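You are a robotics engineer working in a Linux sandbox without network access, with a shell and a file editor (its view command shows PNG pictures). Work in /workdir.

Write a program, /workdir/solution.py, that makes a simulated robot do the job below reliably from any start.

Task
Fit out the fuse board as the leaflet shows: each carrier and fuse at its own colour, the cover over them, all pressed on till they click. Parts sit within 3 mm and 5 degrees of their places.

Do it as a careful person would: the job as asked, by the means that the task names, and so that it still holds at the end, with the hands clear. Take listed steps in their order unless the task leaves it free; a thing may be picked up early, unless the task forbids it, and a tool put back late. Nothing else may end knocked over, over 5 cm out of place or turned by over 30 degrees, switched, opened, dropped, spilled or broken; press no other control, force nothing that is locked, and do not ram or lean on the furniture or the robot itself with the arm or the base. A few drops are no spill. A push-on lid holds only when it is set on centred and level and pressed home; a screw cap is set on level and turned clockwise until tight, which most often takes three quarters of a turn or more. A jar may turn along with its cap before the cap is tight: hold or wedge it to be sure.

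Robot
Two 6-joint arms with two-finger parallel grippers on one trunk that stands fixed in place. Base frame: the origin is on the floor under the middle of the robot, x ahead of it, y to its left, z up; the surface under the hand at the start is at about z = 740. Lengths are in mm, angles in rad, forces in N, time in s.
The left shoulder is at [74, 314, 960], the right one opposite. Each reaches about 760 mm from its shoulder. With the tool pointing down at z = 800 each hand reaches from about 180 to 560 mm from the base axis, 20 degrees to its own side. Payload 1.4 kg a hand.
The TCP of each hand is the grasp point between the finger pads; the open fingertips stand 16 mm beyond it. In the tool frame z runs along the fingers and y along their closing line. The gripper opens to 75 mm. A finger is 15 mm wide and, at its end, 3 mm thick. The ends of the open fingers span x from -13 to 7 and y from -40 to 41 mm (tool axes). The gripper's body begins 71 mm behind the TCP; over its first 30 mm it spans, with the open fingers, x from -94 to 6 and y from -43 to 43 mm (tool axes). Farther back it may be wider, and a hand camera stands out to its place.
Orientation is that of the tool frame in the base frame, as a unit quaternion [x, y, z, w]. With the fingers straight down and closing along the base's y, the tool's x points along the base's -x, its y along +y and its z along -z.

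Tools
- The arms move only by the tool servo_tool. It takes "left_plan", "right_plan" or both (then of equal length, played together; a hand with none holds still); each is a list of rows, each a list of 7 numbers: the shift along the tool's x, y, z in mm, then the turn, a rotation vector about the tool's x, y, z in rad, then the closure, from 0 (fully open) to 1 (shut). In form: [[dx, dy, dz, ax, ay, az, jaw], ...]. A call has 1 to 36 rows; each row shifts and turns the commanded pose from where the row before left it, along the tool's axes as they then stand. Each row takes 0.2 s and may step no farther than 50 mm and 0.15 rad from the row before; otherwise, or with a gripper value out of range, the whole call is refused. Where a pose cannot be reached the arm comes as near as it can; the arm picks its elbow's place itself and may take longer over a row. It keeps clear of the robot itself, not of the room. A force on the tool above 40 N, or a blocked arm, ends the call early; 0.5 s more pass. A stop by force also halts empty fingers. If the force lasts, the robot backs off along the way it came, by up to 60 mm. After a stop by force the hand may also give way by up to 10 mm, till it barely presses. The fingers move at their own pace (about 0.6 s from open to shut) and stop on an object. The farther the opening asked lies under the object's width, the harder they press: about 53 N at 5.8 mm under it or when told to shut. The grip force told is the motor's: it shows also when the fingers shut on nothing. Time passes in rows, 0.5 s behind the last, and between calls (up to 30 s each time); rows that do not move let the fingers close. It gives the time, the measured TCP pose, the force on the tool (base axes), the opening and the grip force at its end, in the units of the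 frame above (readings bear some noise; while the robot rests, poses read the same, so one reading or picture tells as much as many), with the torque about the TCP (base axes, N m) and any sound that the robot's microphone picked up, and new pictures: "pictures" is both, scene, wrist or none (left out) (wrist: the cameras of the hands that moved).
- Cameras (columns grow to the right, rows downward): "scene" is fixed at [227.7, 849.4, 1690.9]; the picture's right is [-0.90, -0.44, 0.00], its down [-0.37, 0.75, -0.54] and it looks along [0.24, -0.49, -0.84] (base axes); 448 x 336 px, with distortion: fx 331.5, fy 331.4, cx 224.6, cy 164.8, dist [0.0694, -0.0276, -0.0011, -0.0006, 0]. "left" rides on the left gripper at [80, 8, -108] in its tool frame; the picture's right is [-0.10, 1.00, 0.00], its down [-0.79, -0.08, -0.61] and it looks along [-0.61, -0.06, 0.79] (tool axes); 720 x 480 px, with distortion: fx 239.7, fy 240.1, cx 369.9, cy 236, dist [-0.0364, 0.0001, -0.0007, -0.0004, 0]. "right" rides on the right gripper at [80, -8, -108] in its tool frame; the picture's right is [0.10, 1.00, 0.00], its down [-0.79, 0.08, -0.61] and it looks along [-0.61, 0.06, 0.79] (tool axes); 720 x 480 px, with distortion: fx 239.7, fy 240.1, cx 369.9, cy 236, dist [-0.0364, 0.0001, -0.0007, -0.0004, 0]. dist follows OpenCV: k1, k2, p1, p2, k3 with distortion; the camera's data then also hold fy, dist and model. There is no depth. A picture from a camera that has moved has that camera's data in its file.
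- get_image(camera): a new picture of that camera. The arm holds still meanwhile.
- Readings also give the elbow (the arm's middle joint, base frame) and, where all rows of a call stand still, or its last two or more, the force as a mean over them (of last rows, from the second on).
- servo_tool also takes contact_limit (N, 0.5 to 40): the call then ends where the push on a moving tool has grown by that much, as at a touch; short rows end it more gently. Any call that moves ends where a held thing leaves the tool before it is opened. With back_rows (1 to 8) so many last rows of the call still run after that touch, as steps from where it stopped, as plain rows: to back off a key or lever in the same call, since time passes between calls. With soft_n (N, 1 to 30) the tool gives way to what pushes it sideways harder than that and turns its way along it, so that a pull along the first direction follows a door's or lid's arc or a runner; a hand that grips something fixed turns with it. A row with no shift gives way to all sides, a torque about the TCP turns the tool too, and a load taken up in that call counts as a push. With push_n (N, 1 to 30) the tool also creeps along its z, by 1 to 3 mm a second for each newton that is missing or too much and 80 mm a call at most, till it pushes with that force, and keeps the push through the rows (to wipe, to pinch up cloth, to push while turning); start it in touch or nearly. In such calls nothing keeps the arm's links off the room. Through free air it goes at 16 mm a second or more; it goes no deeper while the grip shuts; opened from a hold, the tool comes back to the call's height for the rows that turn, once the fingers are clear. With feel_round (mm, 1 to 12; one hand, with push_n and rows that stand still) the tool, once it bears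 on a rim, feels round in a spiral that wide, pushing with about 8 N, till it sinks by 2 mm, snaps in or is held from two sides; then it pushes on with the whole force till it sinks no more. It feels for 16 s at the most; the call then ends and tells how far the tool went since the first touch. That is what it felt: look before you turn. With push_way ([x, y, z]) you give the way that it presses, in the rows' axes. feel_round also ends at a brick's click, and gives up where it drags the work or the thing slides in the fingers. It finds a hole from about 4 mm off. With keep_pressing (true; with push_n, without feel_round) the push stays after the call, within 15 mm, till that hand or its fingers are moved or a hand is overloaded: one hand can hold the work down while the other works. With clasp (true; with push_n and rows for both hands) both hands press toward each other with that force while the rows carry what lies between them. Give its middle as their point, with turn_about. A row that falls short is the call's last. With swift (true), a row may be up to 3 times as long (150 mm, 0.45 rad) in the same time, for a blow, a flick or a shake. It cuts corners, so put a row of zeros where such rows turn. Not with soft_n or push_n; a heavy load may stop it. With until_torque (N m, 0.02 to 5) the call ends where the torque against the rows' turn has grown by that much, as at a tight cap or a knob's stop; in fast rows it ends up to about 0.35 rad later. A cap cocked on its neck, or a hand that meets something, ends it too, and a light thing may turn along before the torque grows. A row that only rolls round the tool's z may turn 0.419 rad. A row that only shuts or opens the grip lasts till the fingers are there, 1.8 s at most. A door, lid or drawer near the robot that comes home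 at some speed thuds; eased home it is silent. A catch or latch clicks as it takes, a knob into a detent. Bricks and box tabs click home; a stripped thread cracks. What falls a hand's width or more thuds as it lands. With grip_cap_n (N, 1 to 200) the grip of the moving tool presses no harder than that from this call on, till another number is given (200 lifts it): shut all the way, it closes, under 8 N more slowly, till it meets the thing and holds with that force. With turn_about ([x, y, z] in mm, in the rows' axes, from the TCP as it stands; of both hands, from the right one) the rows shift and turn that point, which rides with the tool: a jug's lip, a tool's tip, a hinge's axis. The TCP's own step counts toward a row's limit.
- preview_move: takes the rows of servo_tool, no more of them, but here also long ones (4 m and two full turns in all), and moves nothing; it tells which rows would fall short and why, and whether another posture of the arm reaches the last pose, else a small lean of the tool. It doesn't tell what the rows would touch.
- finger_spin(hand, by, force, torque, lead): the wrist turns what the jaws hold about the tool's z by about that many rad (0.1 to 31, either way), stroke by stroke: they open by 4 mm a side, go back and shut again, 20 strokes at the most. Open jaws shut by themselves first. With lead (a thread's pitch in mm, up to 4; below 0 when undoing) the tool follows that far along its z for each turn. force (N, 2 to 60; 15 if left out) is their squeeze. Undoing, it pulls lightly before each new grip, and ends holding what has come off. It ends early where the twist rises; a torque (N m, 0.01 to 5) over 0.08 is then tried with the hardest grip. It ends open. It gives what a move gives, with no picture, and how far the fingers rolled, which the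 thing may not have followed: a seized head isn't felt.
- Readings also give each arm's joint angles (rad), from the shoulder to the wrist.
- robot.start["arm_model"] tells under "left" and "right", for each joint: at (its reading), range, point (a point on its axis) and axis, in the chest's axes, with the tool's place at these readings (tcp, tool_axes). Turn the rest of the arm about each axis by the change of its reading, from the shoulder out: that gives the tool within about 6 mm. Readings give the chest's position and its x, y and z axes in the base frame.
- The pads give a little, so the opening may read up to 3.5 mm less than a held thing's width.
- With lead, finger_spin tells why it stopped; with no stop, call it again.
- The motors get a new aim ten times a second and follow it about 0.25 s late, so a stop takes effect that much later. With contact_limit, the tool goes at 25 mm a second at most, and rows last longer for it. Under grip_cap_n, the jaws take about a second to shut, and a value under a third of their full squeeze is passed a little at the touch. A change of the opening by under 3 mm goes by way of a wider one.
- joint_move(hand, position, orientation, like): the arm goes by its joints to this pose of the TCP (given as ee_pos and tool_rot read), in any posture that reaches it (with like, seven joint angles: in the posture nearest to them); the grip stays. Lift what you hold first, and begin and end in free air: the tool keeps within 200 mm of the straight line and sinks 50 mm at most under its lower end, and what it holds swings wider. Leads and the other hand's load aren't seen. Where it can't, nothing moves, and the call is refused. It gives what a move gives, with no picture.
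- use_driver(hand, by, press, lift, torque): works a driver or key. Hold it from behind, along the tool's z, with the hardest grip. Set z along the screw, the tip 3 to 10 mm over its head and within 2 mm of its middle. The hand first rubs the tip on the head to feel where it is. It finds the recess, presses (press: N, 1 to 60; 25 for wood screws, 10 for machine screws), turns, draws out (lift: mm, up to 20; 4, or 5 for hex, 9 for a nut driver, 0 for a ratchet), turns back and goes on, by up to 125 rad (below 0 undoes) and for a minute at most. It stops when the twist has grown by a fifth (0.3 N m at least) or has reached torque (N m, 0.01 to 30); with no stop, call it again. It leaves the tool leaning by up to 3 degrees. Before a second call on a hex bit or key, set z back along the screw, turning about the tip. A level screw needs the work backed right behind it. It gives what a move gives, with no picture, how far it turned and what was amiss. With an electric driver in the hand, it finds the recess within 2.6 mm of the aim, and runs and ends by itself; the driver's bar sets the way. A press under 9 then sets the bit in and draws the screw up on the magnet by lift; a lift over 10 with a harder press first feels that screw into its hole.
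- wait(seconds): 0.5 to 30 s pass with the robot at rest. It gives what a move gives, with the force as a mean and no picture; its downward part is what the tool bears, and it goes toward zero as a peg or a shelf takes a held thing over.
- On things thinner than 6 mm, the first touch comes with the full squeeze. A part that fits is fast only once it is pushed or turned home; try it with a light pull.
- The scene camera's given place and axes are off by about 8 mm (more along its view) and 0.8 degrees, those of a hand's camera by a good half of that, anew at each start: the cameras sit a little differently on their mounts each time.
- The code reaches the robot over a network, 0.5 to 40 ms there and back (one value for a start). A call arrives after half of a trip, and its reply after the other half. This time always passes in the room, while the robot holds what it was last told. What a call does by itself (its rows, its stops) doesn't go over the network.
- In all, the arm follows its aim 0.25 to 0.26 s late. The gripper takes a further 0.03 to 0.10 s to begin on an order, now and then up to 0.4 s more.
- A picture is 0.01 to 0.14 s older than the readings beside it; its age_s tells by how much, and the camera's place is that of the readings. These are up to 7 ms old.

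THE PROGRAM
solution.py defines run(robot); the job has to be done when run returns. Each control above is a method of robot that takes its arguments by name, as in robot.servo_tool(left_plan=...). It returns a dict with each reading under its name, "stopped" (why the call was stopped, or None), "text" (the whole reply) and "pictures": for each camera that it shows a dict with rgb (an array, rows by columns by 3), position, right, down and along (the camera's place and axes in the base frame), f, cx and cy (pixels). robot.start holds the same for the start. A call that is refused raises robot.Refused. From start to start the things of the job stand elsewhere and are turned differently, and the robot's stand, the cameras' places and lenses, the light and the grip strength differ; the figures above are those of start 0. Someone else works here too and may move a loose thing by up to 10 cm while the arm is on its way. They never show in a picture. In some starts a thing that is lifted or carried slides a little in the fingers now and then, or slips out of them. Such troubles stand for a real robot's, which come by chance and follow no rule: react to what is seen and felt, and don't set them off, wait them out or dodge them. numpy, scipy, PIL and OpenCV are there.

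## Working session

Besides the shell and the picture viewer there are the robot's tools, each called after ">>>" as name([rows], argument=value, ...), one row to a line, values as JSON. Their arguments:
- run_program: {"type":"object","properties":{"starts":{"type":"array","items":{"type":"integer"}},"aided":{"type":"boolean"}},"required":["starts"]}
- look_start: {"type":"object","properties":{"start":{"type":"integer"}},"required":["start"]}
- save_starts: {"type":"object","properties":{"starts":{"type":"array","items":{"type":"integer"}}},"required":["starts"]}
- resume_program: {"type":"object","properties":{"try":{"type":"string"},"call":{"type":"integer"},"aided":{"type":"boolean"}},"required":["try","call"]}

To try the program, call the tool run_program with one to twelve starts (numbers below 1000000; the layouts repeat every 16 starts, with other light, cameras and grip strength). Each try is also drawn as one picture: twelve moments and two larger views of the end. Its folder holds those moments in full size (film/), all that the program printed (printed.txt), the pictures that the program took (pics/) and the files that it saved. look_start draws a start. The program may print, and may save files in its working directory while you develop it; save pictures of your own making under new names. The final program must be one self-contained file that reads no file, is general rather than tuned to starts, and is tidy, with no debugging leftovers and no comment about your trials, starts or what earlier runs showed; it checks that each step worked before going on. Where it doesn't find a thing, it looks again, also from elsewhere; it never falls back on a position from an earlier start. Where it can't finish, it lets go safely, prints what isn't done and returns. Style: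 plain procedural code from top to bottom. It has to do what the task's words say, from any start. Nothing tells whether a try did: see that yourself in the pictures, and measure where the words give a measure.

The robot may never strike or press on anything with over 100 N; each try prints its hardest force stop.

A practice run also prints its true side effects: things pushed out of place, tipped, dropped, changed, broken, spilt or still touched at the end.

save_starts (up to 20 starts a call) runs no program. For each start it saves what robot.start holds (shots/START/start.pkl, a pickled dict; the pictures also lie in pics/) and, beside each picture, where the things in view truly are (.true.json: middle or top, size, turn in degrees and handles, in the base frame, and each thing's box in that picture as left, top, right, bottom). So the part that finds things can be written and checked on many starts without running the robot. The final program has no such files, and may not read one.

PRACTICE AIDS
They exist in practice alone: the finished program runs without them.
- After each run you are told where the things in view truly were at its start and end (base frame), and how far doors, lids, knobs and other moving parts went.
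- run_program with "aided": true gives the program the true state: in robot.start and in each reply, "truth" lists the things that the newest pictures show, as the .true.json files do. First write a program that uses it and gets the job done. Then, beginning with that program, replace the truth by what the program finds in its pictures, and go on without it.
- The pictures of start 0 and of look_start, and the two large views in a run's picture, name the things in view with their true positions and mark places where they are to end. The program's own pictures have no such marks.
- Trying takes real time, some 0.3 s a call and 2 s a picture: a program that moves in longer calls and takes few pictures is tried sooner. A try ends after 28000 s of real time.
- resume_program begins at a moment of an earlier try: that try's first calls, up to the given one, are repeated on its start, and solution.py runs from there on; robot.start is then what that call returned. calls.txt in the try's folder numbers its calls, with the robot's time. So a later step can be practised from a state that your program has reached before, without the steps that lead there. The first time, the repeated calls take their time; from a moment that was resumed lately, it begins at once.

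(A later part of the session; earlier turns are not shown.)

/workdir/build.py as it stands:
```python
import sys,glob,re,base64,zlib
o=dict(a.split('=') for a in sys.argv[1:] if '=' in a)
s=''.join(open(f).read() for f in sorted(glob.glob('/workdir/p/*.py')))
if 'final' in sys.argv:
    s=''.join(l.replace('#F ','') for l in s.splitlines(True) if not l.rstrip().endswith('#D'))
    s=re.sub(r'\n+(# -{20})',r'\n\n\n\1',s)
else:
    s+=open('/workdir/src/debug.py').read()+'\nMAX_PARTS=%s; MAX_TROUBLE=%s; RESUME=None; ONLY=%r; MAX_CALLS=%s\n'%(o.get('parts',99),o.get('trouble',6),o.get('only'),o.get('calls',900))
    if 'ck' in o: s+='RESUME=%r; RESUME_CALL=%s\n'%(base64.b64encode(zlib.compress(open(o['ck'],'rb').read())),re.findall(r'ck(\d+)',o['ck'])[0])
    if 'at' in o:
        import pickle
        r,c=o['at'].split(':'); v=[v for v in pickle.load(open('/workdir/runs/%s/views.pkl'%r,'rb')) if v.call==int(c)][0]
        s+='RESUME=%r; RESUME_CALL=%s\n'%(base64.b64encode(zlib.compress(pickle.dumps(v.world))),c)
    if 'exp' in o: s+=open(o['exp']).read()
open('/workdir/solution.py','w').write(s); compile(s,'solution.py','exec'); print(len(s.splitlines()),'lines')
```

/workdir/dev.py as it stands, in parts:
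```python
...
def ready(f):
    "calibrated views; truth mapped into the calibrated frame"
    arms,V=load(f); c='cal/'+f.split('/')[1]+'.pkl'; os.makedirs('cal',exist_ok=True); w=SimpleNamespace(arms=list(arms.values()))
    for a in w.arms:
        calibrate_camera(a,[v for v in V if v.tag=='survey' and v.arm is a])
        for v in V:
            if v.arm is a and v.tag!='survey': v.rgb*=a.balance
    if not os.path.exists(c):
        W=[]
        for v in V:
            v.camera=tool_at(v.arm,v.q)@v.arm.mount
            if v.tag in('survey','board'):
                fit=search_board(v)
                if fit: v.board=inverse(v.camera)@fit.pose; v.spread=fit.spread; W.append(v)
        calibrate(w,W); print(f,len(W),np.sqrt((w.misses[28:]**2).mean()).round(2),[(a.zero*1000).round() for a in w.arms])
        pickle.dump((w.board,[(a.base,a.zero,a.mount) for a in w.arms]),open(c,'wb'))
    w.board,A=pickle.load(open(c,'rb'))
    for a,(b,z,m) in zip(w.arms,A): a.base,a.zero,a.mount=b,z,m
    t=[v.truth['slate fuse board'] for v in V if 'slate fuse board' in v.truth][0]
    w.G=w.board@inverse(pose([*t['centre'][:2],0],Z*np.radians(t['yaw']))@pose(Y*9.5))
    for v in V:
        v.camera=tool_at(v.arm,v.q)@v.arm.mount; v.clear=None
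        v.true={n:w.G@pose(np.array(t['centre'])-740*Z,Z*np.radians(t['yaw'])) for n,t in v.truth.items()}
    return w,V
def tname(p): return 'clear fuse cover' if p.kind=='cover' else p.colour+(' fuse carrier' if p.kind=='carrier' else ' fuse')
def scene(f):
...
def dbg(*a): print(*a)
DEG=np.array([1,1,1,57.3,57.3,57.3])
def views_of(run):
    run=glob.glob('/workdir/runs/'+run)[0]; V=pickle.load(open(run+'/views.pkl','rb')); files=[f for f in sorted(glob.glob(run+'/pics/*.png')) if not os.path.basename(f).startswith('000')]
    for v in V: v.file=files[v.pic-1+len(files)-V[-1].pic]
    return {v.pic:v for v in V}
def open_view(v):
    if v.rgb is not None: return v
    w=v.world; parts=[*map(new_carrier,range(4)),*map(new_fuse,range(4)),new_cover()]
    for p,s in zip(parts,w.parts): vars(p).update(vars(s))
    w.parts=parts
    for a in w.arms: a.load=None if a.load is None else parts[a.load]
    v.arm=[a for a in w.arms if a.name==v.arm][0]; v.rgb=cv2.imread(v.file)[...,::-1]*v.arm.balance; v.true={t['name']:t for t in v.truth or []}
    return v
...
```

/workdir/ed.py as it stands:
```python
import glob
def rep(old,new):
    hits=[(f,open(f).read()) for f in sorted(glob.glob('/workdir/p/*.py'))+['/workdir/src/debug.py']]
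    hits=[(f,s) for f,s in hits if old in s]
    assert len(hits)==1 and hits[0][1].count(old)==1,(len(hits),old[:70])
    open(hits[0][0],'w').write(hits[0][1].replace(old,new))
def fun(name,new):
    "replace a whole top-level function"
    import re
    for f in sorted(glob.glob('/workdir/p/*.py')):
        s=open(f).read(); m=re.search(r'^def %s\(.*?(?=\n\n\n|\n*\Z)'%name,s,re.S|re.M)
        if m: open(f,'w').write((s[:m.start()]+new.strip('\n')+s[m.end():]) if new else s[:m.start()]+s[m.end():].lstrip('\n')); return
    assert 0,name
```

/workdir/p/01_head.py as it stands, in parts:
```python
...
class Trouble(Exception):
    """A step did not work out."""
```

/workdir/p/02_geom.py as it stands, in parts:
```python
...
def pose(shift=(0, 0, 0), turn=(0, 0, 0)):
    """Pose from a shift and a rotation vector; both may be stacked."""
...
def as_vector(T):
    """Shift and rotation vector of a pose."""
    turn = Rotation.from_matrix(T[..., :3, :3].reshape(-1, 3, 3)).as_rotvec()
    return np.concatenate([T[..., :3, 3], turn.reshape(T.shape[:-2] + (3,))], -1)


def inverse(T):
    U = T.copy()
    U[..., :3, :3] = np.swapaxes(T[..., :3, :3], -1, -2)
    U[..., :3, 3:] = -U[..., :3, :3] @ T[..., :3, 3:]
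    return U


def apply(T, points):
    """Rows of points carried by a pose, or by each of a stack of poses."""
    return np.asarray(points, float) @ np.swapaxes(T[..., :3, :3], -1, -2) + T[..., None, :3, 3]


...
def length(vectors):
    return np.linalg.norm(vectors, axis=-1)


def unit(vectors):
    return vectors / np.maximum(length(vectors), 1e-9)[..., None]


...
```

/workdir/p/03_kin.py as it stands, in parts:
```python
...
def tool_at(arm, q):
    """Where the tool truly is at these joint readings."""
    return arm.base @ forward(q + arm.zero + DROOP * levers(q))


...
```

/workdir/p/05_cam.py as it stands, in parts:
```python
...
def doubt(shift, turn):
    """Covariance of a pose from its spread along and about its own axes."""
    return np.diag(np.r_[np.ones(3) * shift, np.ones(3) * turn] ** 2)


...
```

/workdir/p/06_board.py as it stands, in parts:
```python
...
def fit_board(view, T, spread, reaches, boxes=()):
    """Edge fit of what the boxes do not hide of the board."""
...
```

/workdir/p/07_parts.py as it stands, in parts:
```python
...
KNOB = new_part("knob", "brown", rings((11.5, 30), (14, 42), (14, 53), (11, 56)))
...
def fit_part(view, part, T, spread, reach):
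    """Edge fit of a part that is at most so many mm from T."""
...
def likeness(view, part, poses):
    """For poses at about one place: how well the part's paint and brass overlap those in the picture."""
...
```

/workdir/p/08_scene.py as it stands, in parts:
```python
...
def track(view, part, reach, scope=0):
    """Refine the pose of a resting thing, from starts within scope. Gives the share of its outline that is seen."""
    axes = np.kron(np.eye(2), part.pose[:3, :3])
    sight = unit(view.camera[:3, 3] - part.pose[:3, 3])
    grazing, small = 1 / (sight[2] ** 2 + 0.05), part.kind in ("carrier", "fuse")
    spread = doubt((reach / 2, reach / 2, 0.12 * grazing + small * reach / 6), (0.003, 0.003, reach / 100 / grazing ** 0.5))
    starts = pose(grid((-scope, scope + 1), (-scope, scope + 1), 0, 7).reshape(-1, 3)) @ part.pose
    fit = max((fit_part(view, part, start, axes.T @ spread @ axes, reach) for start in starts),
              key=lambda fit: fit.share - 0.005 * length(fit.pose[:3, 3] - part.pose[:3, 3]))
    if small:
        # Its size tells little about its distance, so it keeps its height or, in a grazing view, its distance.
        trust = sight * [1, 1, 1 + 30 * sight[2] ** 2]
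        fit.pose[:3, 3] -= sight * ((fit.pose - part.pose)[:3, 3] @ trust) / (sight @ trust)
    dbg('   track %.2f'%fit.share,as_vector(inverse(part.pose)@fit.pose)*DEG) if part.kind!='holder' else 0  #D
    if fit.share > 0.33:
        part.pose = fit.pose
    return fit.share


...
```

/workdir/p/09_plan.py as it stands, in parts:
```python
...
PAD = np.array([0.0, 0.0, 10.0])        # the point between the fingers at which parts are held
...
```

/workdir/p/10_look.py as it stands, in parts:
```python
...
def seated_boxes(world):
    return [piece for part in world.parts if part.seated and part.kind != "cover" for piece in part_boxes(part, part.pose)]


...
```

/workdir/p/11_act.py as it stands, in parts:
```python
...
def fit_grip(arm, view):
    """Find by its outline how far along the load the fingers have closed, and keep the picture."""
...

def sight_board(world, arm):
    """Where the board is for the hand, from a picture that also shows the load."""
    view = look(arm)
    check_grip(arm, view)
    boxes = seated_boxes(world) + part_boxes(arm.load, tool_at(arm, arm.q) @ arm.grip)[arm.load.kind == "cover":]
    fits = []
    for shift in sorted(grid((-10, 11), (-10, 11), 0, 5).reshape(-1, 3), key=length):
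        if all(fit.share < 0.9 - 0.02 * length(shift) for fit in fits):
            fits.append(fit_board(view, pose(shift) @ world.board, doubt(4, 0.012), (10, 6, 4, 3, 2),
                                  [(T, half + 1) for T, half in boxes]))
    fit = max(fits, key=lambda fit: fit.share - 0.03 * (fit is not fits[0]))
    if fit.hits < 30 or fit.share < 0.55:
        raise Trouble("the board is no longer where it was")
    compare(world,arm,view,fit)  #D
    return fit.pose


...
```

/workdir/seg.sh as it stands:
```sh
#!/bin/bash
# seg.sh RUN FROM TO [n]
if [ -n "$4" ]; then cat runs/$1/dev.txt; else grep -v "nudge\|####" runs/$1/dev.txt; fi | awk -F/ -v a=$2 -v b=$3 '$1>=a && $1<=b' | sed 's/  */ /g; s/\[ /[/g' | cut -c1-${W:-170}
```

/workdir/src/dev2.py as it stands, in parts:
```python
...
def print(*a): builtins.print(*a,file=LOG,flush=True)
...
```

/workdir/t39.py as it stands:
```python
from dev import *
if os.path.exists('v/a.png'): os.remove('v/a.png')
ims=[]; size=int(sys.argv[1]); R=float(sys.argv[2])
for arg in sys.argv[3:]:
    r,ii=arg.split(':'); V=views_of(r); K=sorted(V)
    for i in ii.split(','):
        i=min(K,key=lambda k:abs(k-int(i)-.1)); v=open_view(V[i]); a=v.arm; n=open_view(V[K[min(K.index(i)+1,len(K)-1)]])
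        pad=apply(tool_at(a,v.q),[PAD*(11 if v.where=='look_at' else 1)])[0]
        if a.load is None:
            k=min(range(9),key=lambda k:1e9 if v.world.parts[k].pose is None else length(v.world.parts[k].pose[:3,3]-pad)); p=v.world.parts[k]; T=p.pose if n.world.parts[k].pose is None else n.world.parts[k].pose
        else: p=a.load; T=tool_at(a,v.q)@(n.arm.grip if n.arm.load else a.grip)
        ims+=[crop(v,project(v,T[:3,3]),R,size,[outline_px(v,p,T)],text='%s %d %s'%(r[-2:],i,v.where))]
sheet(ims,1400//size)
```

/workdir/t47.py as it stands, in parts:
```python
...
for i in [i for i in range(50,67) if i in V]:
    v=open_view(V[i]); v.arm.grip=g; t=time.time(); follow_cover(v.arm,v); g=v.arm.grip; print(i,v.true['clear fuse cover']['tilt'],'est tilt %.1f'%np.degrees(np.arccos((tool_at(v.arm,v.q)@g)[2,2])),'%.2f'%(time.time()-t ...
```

View /workdir/v/a.png

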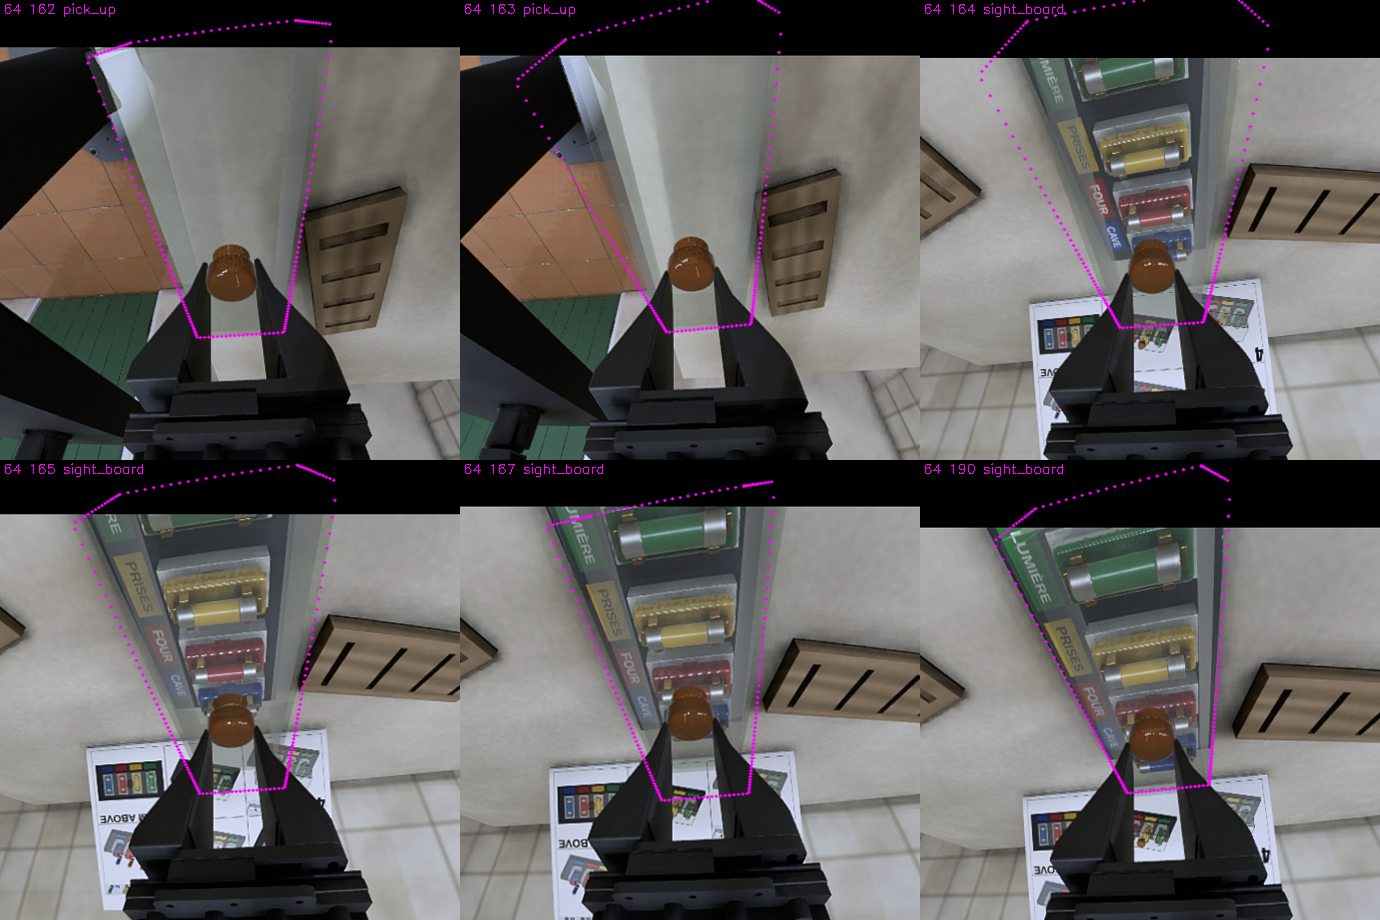

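```bash
cd /workdir; cat > e27.py <<'EOF'
from ed import *
fun('follow_cover','''
def follow_cover(arm, view):
    """Follow by its outline how the cover slides down, swings and turns on its knob."""
    tool = tool_at(arm, arm.q)
    axes, down = np.kron(np.eye(2), arm.grip[:3, :3]), unit(tool[2, :3] * [-1, 0, -1])
    ways = np.array([np.r_[np.cross(Y, arm.grip[:3, 3] - PAD), Y] * 0.03, np.r_[down, 0, 0, 0]]) @ axes
    loose = ways.T @ ways + doubt(0, (0, 0, 0.02)) + axes.T @ doubt((1, 0.2, 1), 0.002) @ axes
    kept = best = fit_part(view, arm.load, tool @ arm.grip, doubt(0.02, 0.0005), 1)
    for swung, turned, slid in itertools.product((0, -0.06, 0.06, -0.13, 0.13), (0, -0.05, 0.05), (0, 5, 10)):
        if best.share < 0.9:
            start = tool @ pose(PAD, Y * swung) @ pose(slid * down - PAD) @ arm.grip @ pose(turn=Z * turned)
            best = max(best, fit_part(view, arm.load, start, loose, 4), key=lambda fit: fit.share)
    if best.share > kept.share + 0.06:
        dbg('   SWING %.2f %.2f'%(kept.share,best.share),as_vector(inverse(tool@arm.grip)@best.pose)*DEG)  #D
        arm.grip = inverse(tool) @ best.pose
''')
EOF
python3 e27.py
cat > t85.py <<'EOF'
from dev import *
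import dev,time
msgs=[]; dev.dbg=lambda *a:msgs.append(a[0].strip())
np.set_printoptions(precision=1)
for r in sys.argv[2:]:
  for r in sorted(glob.glob('runs/'+r)):
    V=views_of(r[5:]); K=sorted(V); grip=None; n=0; E=[]
    for k in K:
        v=V[k]; a=[a for a in v.world.arms if a.name==v.arm][0]
        if a.load!=8: grip=None; n=0; continue
        v=open_view(v); a=v.arm; n+=1
        if n==1: fit_grip(a,v); grip=a.grip; continue
        old=V[K[min(K.index(k)+1,len(K)-1)]]; old=[b for b in old.world.arms if b.name==a.name][0].grip
        a.grip=grip; msgs.clear(); t0=time.time(); follow_cover(a,v); grip=a.grip; t0=time.time()-t0
        t=v.true
        if v.where=='sight_board' and 'slate fuse board' in t and 'clear fuse cover' in t:
            b=t['slate fuse board']; B=pose([*b['centre'][:2],740],Z*np.radians(b['yaw']))@pose(Y*9.5); x=t['clear fuse cover']
            true=apply(inverse(B),[x['centre']])[0]; W=fit_board(v,v.world.board,doubt(4,.012),(10,6,4,3,2),seated_boxes(v.world)).pose
            e=[apply(inverse(W)@tool_at(a,v.q)@g,[13*Z])[0]-true for g in (grip,old)]; E.append(e)
            if n<int(sys.argv[1]): print(k,msgs,e[0],e[1],'tilt %.1f'%np.degrees(np.arccos((tool_at(a,v.q)@grip)[2,2])),x['tilt'],'%.1fs'%t0)
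    if E: print(r,len(E),*abs(np.array(E)).mean(0),*abs(np.array(E)).max(0))
EOF
python3 t85.py 12 059_start164; python3 t85.py 0 '05[39]*' '049*'
```

```text
164 ['SWING 0.81 0.88'] [-0.5 -0.6  0.1] [-5.   0.4 12.4] tilt 5.6 6 0.4s
165 ['SWING 0.33 0.84'] [-1.  -0.1  1.1] [ 2.5  0.4 13. ] tilt 2.2 2 0.4s
167 ['SWING 0.55 0.88'] [-5.8 -0.4  1.5] [ 6.   0.2 12.5] tilt 8.3 0 0.4s
168 ['SWING 0.57 0.92'] [-0.2  0.4 -1.7] [ 5.9  0.1 13.5] tilt 5.6 4 0.3s
170 [] [-0.5  0.3 -2.5] [ 4.4  0.2 12.2] tilt 5.6 4 0.0s
171 ['SWING 0.46 0.98'] [ 1.1 -0.5 -0. ] [ 5.9 -0.6 12.2] tilt 2.2 2 0.1s
172 ['SWING 0.84 0.97'] [ 0.4 -0.5  0.4] [ 5.7 -0.8 12.5] tilt 2.2 2 0.0s
173 ['SWING 0.56 0.87'] [-2.3 -0.2  0.7] [ 5.8 -0.8 13.5] tilt 2.4 0 0.4s
174 [] [-2.2 -0.2  0.8] [ 5.7 -0.8 13.2] tilt 2.3 0 0.4s
runs/059_start164 22 [ 8.   1.2 18.1] [4.5 0.6 8.5] [25.2  4.2 42.4] [13.8  1.9 13.5]
runs/053_start145 6 [0.4 1.2 0.6] [0.4 1.2 0.6] [0.7 3.8 1.2] [0.7 3.8 1.2]
runs/053_start146 11 [0.6 0.2 0.5] [0.6 0.2 0.5] [1.3 0.6 0.9] [1.3 0.6 0.9]
runs/053_start149 6 [0.4 0.8 0.5] [0.4 0.7 0.5] [0.6 1.1 0.9] [0.6 1.1 0.8]
runs/053_start157 5 [1.  0.4 6.9] [0.6 0.6 0.3] [2.9 1.2 7.4] [0.8 1.  0.5]
runs/053_start158 6 [0.4 0.7 0.2] [0.4 0.7 0.2] [0.7 3.1 0.6] [0.7 3.1 0.6]
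runs/059_start163 7 [1.  0.6 1.3] [0.5 0.2 0.6] [2.5 1.2 3.2] [1.1 0.7 1.1]
runs/059_start164 22 [ 8.   1.2 18.1] [4.5 0.6 8.5] [25.2  4.2 42.4] [13.8  1.9 13.5]
runs/059_start166 6 [1.2 1.9 1.1] [0.5 0.5 0.5] [2.9 5.2 2.5] [0.7 1.  0.9]
runs/059_start169 5 [0.3 0.4 0.5] [0.3 0.4 0.5] [0.5 0.6 0.7] [0.5 0.6 0.7]
runs/059_start170 11 [2.7 1.2 4.7] [1.4 0.7 0.7] [5.8 2.2 8.1] [2.5 1.9 1.6]
runs/059_start171 5 [0.6 0.3 0.6] [0.6 0.3 0.6] [0.7 0.7 0.8] [0.7 0.7 0.8]
runs/049_start135 6 [ 3.7  9.1 10.5] [2.6 3.4 0.9] [ 7.6 13.8 14.7] [5.3 5.7 1.8]
runs/049_start136 16 [0.3 0.9 0.9] [0.3 0.9 0.5] [0.7 1.4 4.1] [0.6 1.4 0.9]
runs/049_start140 6 [0.5 0.8 0.5] [0.5 0.8 0.5] [0.8 3.7 0.8] [0.8 3.7 0.8]
runs/049_start141 4 [11.   3.1  5. ] [3.8 2.7 1.9] [13.   6.   6.3] [4.7 6.3 4.7]
runs/049_start143 8 [2.5 0.9 5.9] [0.3 0.3 0.7] [ 4.3  2.  12.5] [0.8 0.7 1.5]
```

```bash
cd /workdir; cat > e27.py <<'EOF'
from ed import *
fun('follow_cover','''
def follow_cover(arm, view):
    """Follow by its knob how the cover slides down between the fingers, and by its outline how it swings and turns."""
    tool = tool_at(arm, arm.q)
    grips = pose(np.outer(np.arange(-6, 15), unit(tool[2, :3] * [-1, 0, -1]))) @ arm.grip
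    matches = likeness(view, KNOB, tool @ grips)
    if matches.max() > likeness(view, KNOB, tool @ arm.grip[None])[0] + 0.06:
        dbg('   KNOB SLID',matches.argmax()-6,'%.2f %.2f'%(matches[6],matches.max()))  #D
        arm.grip = grips[matches.argmax()]
    axes = np.kron(np.eye(2), arm.grip[:3, :3])
    swing = np.r_[np.cross(Y, arm.grip[:3, 3] - PAD), Y] @ axes
    loose = np.outer(swing, swing) * 0.03 ** 2 + doubt(0, (0, 0, 0.02)) + axes.T @ doubt((1, 0.2, 1), 0.002) @ axes
    kept = best = fit_part(view, arm.load, tool @ arm.grip, doubt(0.02, 0.0005), 1)
    for swung, turned in itertools.product((0, -0.06, 0.06, -0.13, 0.13), (0, -0.05, 0.05)):
        if best.share < 0.9:
            start = tool @ pose(PAD, Y * swung) @ pose(-PAD) @ arm.grip @ pose(turn=Z * turned)
            best = max(best, fit_part(view, arm.load, start, loose, 4), key=lambda fit: fit.share)
    if best.share > kept.share + 0.06:
        dbg('   SWING %.2f %.2f'%(kept.share,best.share),as_vector(inverse(tool@arm.grip)@best.pose)*DEG)  #D
        arm.grip = inverse(tool) @ best.pose
''')
EOF
python3 e27.py; sed -i 's/msgs.append(a\[0\].strip())/(msgs.append(a[0].strip()),"KNOB" in a[0] and print(k,*a))/' t85.py
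python3 t85.py 30 059_start164; python3 t85.py 0 '05[39]*' '049*'
```

```text
163    KNOB SLID 14 0.48 0.88
164 [] [ 0.8 -0.3 -0.1] [-5.   0.4 12.4] tilt 5.8 6 0.2s
165 ['SWING 0.30 0.85'] [-0.5 -0.1  0.9] [ 2.5  0.4 13. ] tilt 2.2 2 0.2s
167 ['SWING 0.50 0.89'] [-5. -0.  0.] [ 6.   0.2 12.5] tilt 7.5 0 0.2s
168 ['SWING 0.59 0.96'] [-0.1  0.4 -2. ] [ 5.9  0.1 13.5] tilt 5.8 4 0.1s
170 [] [-0.5  0.3 -2.7] [ 4.4  0.2 12.2] tilt 5.8 4 0.0s
171 ['SWING 0.44 0.97'] [ 1.2 -0.5 -0.1] [ 5.9 -0.6 12.2] tilt 2.3 2 0.0s
172 ['SWING 0.84 0.97'] [ 0.4 -0.5  0.4] [ 5.7 -0.8 12.5] tilt 2.2 2 0.0s
173 ['SWING 0.54 0.86'] [-2.1 -0.2  0.7] [ 5.8 -0.8 13.5] tilt 2.4 0 0.2s
174 [] [-2.1 -0.2  0.7] [ 5.7 -0.8 13.2] tilt 2.3 0 0.2s
176    KNOB SLID -3 0.85 0.92
176 ['KNOB SLID', 'SWING 0.38 0.77'] [-1.2 -1.1  1.6] [-1.1 -0.6 11.4] tilt 2.1 2 0.2s
177 ['SWING 0.63 0.74'] [-3.4 -2.3  3.1] [-4.5 -0.1 11.1] tilt 0.8 4 0.2s
178 ['SWING 0.28 0.65'] [ 2.7 -1.   0.6] [ 2.9 -0.4 10.2] tilt 7.8 1 0.2s
179 ['SWING 0.50 0.97'] [-0.2 -0.3  0.2] [ 8.4 -0.8  7.9] tilt 1.3 1 0.2s
181 ['SWING 0.84 0.97'] [ 0.1 -0.2  0.1] [13.8 -1.2  8.4] tilt 0.8 1 0.0s
182 ['SWING 0.58 0.82'] [ 0.4 -1.   0.3] [ 8.8 -1.9  8.4] tilt 0.8 1 0.2s
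183 [] [ 0.3 -1.  -0. ] [ 4.4 -1.9  6.9] tilt 1.0 1 0.2s
184 ['SWING 0.77 0.85'] [ 4.6  0.5 -1.9] [ 0.1 -1.2  6. ] tilt 1.0 4 0.2s
185 ['SWING 0.37 0.74'] [ 4.7 -0.1 -2.2] [-4.6 -0.9  2.4] tilt 7.6 2 0.2s
186 ['SWING 0.53 0.93'] [ 0.8  0.1 -1. ] [-1.4  0.  -0. ] tilt 3.8 4 0.2s
188 [] [ 1.2 -0.3 -0.7] [-0.6 -0.4 -0.4] tilt 3.9 4 0.0s
189 ['SWING 0.87 0.97'] [ 0.9 -0.5 -0.4] [-0.4 -0.5 -0.1] tilt 3.5 4 0.0s
190 ['SWING 0.78 0.85'] [ 0.6 -0.8 -1.3] [-2.2 -0.   0. ] tilt 0.3 2 0.2s
runs/059_start164 22 [1.5 0.5 1. ] [4.5 0.6 8.5] [5.  2.3 3.1] [13.8  1.9 13.5]
runs/053_start145 6 [0.4 1.2 0.6] [0.4 1.2 0.6] [0.7 3.8 1.2] [0.7 3.8 1.2]
runs/053_start146 11 [0.6 0.2 0.5] [0.6 0.2 0.5] [1.3 0.6 0.9] [1.3 0.6 0.9]
runs/053_start149 6 [0.4 0.7 0.5] [0.4 0.7 0.5] [0.6 1.1 0.8] [0.6 1.1 0.8]
runs/053_start157 5 [0.5 0.5 0.4] [0.6 0.6 0.3] [0.8 1.  0.8] [0.8 1.  0.5]
runs/053_start158 6 [0.4 0.7 0.2] [0.4 0.7 0.2] [0.7 3.1 0.6] [0.7 3.1 0.6]
runs/059_start163 7 [0.5 0.2 0.6] [0.5 0.2 0.6] [1.1 0.7 1.1] [1.1 0.7 1.1]
163    KNOB SLID 14 0.48 0.88
176    KNOB SLID -3 0.85 0.92
runs/059_start164 22 [1.5 0.5 1. ] [4.5 0.6 8.5] [5.  2.3 3.1] [13.8  1.9 13.5]
runs/059_start166 6 [0.5 0.5 0.5] [0.5 0.5 0.5] [0.7 1.  0.9] [0.7 1.  0.9]
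runs/059_start169 5 [0.3 0.4 0.5] [0.3 0.4 0.5] [0.5 0.6 0.7] [0.5 0.6 0.7]
runs/059_start170 11 [1.4 0.7 0.7] [1.4 0.7 0.7] [2.5 1.9 1.6] [2.5 1.9 1.6]
runs/059_start171 5 [0.6 0.3 0.6] [0.6 0.3 0.6] [0.7 0.7 0.8] [0.7 0.7 0.8]
298    KNOB SLID 14 0.04 0.14
runs/049_start135 6 [2.8 6.5 2.3] [2.6 3.4 0.9] [ 4.2 13.2  4.5] [5.3 5.7 1.8]
178    KNOB SLID 14 0.06 0.22
runs/049_start136 16 [0.3 0.9 0.5] [0.3 0.9 0.5] [0.6 1.4 0.9] [0.6 1.4 0.9]
runs/049_start140 6 [0.5 0.8 0.5] [0.5 0.8 0.5] [0.8 3.7 0.8] [0.8 3.7 0.8]
runs/049_start141 4 [9.7 3.1 1.4] [3.8 2.7 1.9] [14.1  6.   3.5] [4.7 6.3 4.7]
runs/049_start143 8 [0.3 0.3 0.7] [0.3 0.3 0.7] [0.8 0.7 1.5] [0.8 0.7 1.5]
```

```bash
cd /workdir; cat > e28.py <<'EOF'
from ed import *
rep('''    grips = pose(np.outer(np.arange(-6, 15), unit(tool[2, :3] * [-1, 0, -1]))) @ arm.grip
''','''    slides = np.arange(-6, 19)
    grips = pose(np.outer(slides, unit(tool[2, :3] * [-1, 0, -1]))) @ arm.grip
''')
rep('''    if matches.max() > likeness(view, KNOB, tool @ arm.grip[None])[0] + 0.06:''','''    if matches.max() > max(*matches[slides == 0] + 0.06, 0.5):''')
rep('''        arm.grip = grips[matches.argmax()]
''','''        arm.grip = grips[matches.argmax()]
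        if slides[matches.argmax()] > 8:
            raise Trouble("it has slid nearly out of the fingers")
''')
EOF
python3 e28.py; W=170 ./seg.sh 059_start163 541 590 | grep -v track| head -30;  W=170 ./seg.sh 059_start171 465 525 | grep -v track | head -30
```

```text
541/191 == cover [450.2 169.5 30. ] tilt 0 score [0.87] left lean 36 width 28 x 0 cost 8.4 seat roll 0 Q [-0.28, 0.39, 2.12, 0.1, 0.12, 0.2]
547/193 at grasp [-1.3 0.1 -0.2 0.5 -0.2 -0.3] pad [451.4 169.1 75.5] F [-1.2, -0.4, -0.6] gap 46.1 
548/193 shut pad [451.6 169.4 75.5] F [-0.3, 0.9, 0.5] gap 28.6 
550/195 grip share 0.93 change [-0.1 0.2 0. 0.1 0.1 0.4]
555/198 off seat [3.6 4.8 86.5 2.5 -1.6 -0.5] true [3.7 4.3 85.3] yaw 0 tilt 3 board 88 0.69 [6.2 -0.2 2.2]
557/199 off seat [1.9 4.6 45. -0.1 -0.2 0.6] true [2.7 4.6 44.3] yaw 1 tilt 1 board 98 0.72 [4.3 -0.9 2.2]
559/200 off seat [4.5 8.8 44.6 1.5 -0.7 -0. ] true [4.8 8.1 44.3] yaw 0 tilt 2 board 99 0.82 [1.3 -0.7 1. ]
562/201 SWING 0.50 0.75 [-0.9 -1. -0.3 -1.2 0.8 -0.2]
562/201 off seat [3.4 7.2 34.9 -0.4 0. -0.2] true [3.6 7.4 34.3] yaw 0 tilt 0 board 96 0.83 [2.4 -0.7 0.3]
562/201 landed [7.7 -1.3 15.9] [0. 0. 0.] [-0.1 -0.4]
562/201 learn [-0. -0. 0.]
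564/202 off seat [3.6 7.7 34.7 -0.3 -0.2 0. ] true [4.5 7.2 34.3] yaw 0 tilt 0 board 99 0.82 [3.4 -0.5 1.7]
567/204 off seat [3.8 8.5 36.3 1.3 -0.5 -0.2] true [3.8 8.4 35.3] yaw 0 tilt 1 board 92 0.83 [0.5 -0.8 0.7]
573/204 REGAIN [-4.8 -0.1 -1.6 0.2 0.4 -0.1]
574/204 CAUGHT 16.314739081617333
576/205 SWING 0.72 0.81 [-0. -0.4 0.2 -0.9 0.6 0.2]
576/205 off seat [3.1 5.2 42.3 1.3 -0.6 0.1] true [3. 5.5 41.3] yaw 0 tilt 2 board 90 0.82 [0.3 -1.2 0.9]
578/205 >> servo_tool snap
578/205 seated
582/205 letgo - - - -
586/205 letgo - - - -
587/205 end real 1674 cpu 102
465/165 == cover [726.9 -6.6 30. ] tilt 0 score [0.94] left lean 66 width 28 x 0 cost 16.0 [362. 522. 30.] Q [-0.44, 1.3, 0.8, -0.15, -0.04, -0.06]
474/167 at grasp [1.2 -0.3 -1.3 -0.2 -1. 0.7] pad [723.7 -7. 73.4] F [6.5, -2.8, -2.3] gap 45.8 
475/167 shut pad [723.9 -7. 73.6] F [11.9, -5.5, 0.0] gap 28.9 
477/169 grip share 1.00 change [0.8 0.1 0.7 -0.1 -0.6 -0. ]
480/170 >> servo_tool stopped in row 14 (left hand): the held thing left the tool; the commanded pose is now the measured one 
481/170 !! cover it slipped out of the fingers [None, None]
485/170 letgo - - - -
505/179 == cover [726.9 -7. 30. ] tilt 0 score [0.87] left lean 66 width 28 x 0 cost 15.9 [362. 566. 30.] Q [-0.46, 1.29, 0.81, -0.15, -0.1, -0.09]
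519/183 at grasp [1.6 0.2 1.2 -0.1 0.2 0.2] pad [706.3 3.4 71.5] F [0.9, 0.7, -0.3] gap 45.6 
520/183 shut pad [706.3 3.4 71.6] F [1.4, -1.0, -0.8] gap 0.1 
520/183 !! cover the fingers did not close on it squarely [None, None]
524/183 letgo - - - -
```

```bash
cd /workdir; W=170 ./seg.sh 059_start171 465 560 | grep "track\|==\|at grasp" | head -30; python3 t39.py 460 130 059_start171:180,181,182
```

```text
465/165 == cover [726.9 -6.6 30. ] tilt 0 score [0.94] left lean 66 width 28 x 0 cost 16.0 [362. 522. 30.] Q [-0.44, 1.3, 0.8, -0.15, -0.04, -0.06]
467/166 track 0.97 [-5.5 -1.6 -0.1 0.1 0.1 2.4]
467/166 track 0.98 [-0. -0. 0. 0.1 0. 0. ]
469/167 track 0.99 [4.7 2.9 -0.1 -0.2 -0.2 -1.8]
474/167 at grasp [1.2 -0.3 -1.3 -0.2 -1. 0.7] pad [723.7 -7. 73.4] F [6.5, -2.8, -2.3] gap 45.8 
505/179 == cover [726.9 -7. 30. ] tilt 0 score [0.87] left lean 66 width 28 x 0 cost 15.9 [362. 566. 30.] Q [-0.46, 1.29, 0.81, -0.15, -0.1, -0.09]
509/180 track 0.85 [2.3 20.9 -0.2 0.1 0. 0.1]
509/180 track 0.92 [0. 0.3 0.1 0.1 0. -0. ]
512/182 track 0.79 [-0.1 1.6 1.7 -0.2 -0. -0.5]
514/183 track 0.59 [0.1 0.6 -2. 0.2 0.1 0.3]
519/183 at grasp [1.6 0.2 1.2 -0.1 0.2 0.2] pad [706.3 3.4 71.5] F [0.9, 0.7, -0.3] gap 45.6 
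547/194 == cover [731. -9.2 30. ] tilt 0 score [0.83] left lean 66 width 28 x 0 cost 17.5 [362. 566. 30.] Q [-0.46, 1.33, 0.73, -0.11, -0.11, -0.1]
551/195 track 0.75 [3.5 3.1 0.4 0. -0. 0.5]
551/195 track 0.75 [-0.2 0. 0. -0. -0. 0.2]
553/196 track 0.94 [0.9 0. 0.9 -0.1 -0. -0.4]
555/196 at grasp [-0.4 -0.8 0.3 -0.3 -0. 0.6] pad [729.3 -5.2 75.6] F [-1.9, 1.0, -0.1] gap 46.2 
```

View /workdir/v/a.png

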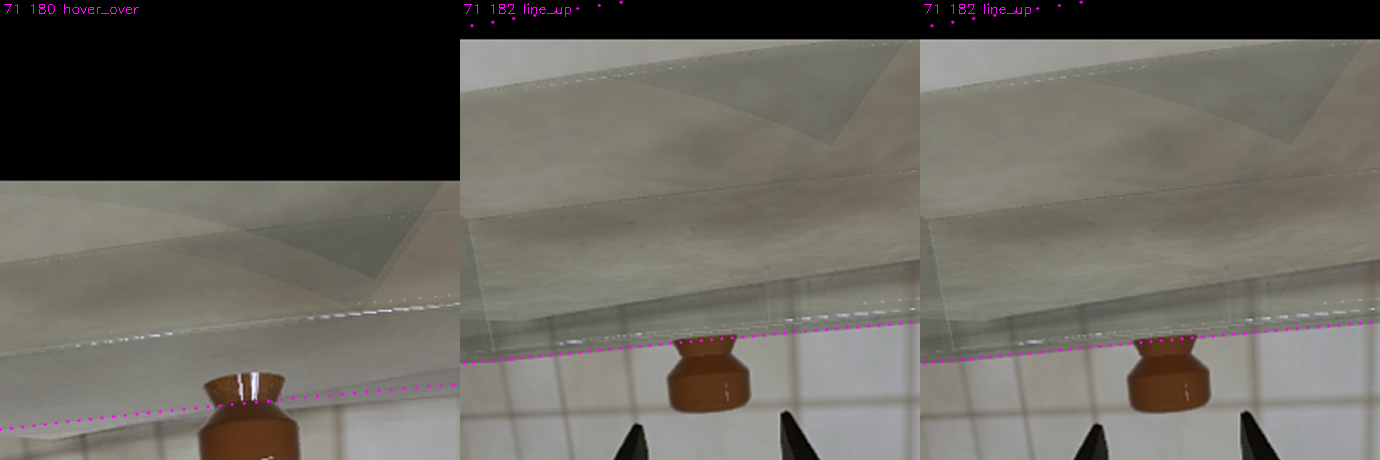

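```bash
cd /workdir; cat > e29.py <<'EOF'
from ed import *
rep('''fit.share - 0.005 * length(fit.pose[:3, 3] - part.pose[:3, 3]))''','''fit.share - (0.005 if small else 0.012) * length(fit.pose[:3, 3] - part.pose[:3, 3]))''')
EOF
python3 e29.py; python3 build.py trouble=8 calls=1400
```

```text
1868 lines
```

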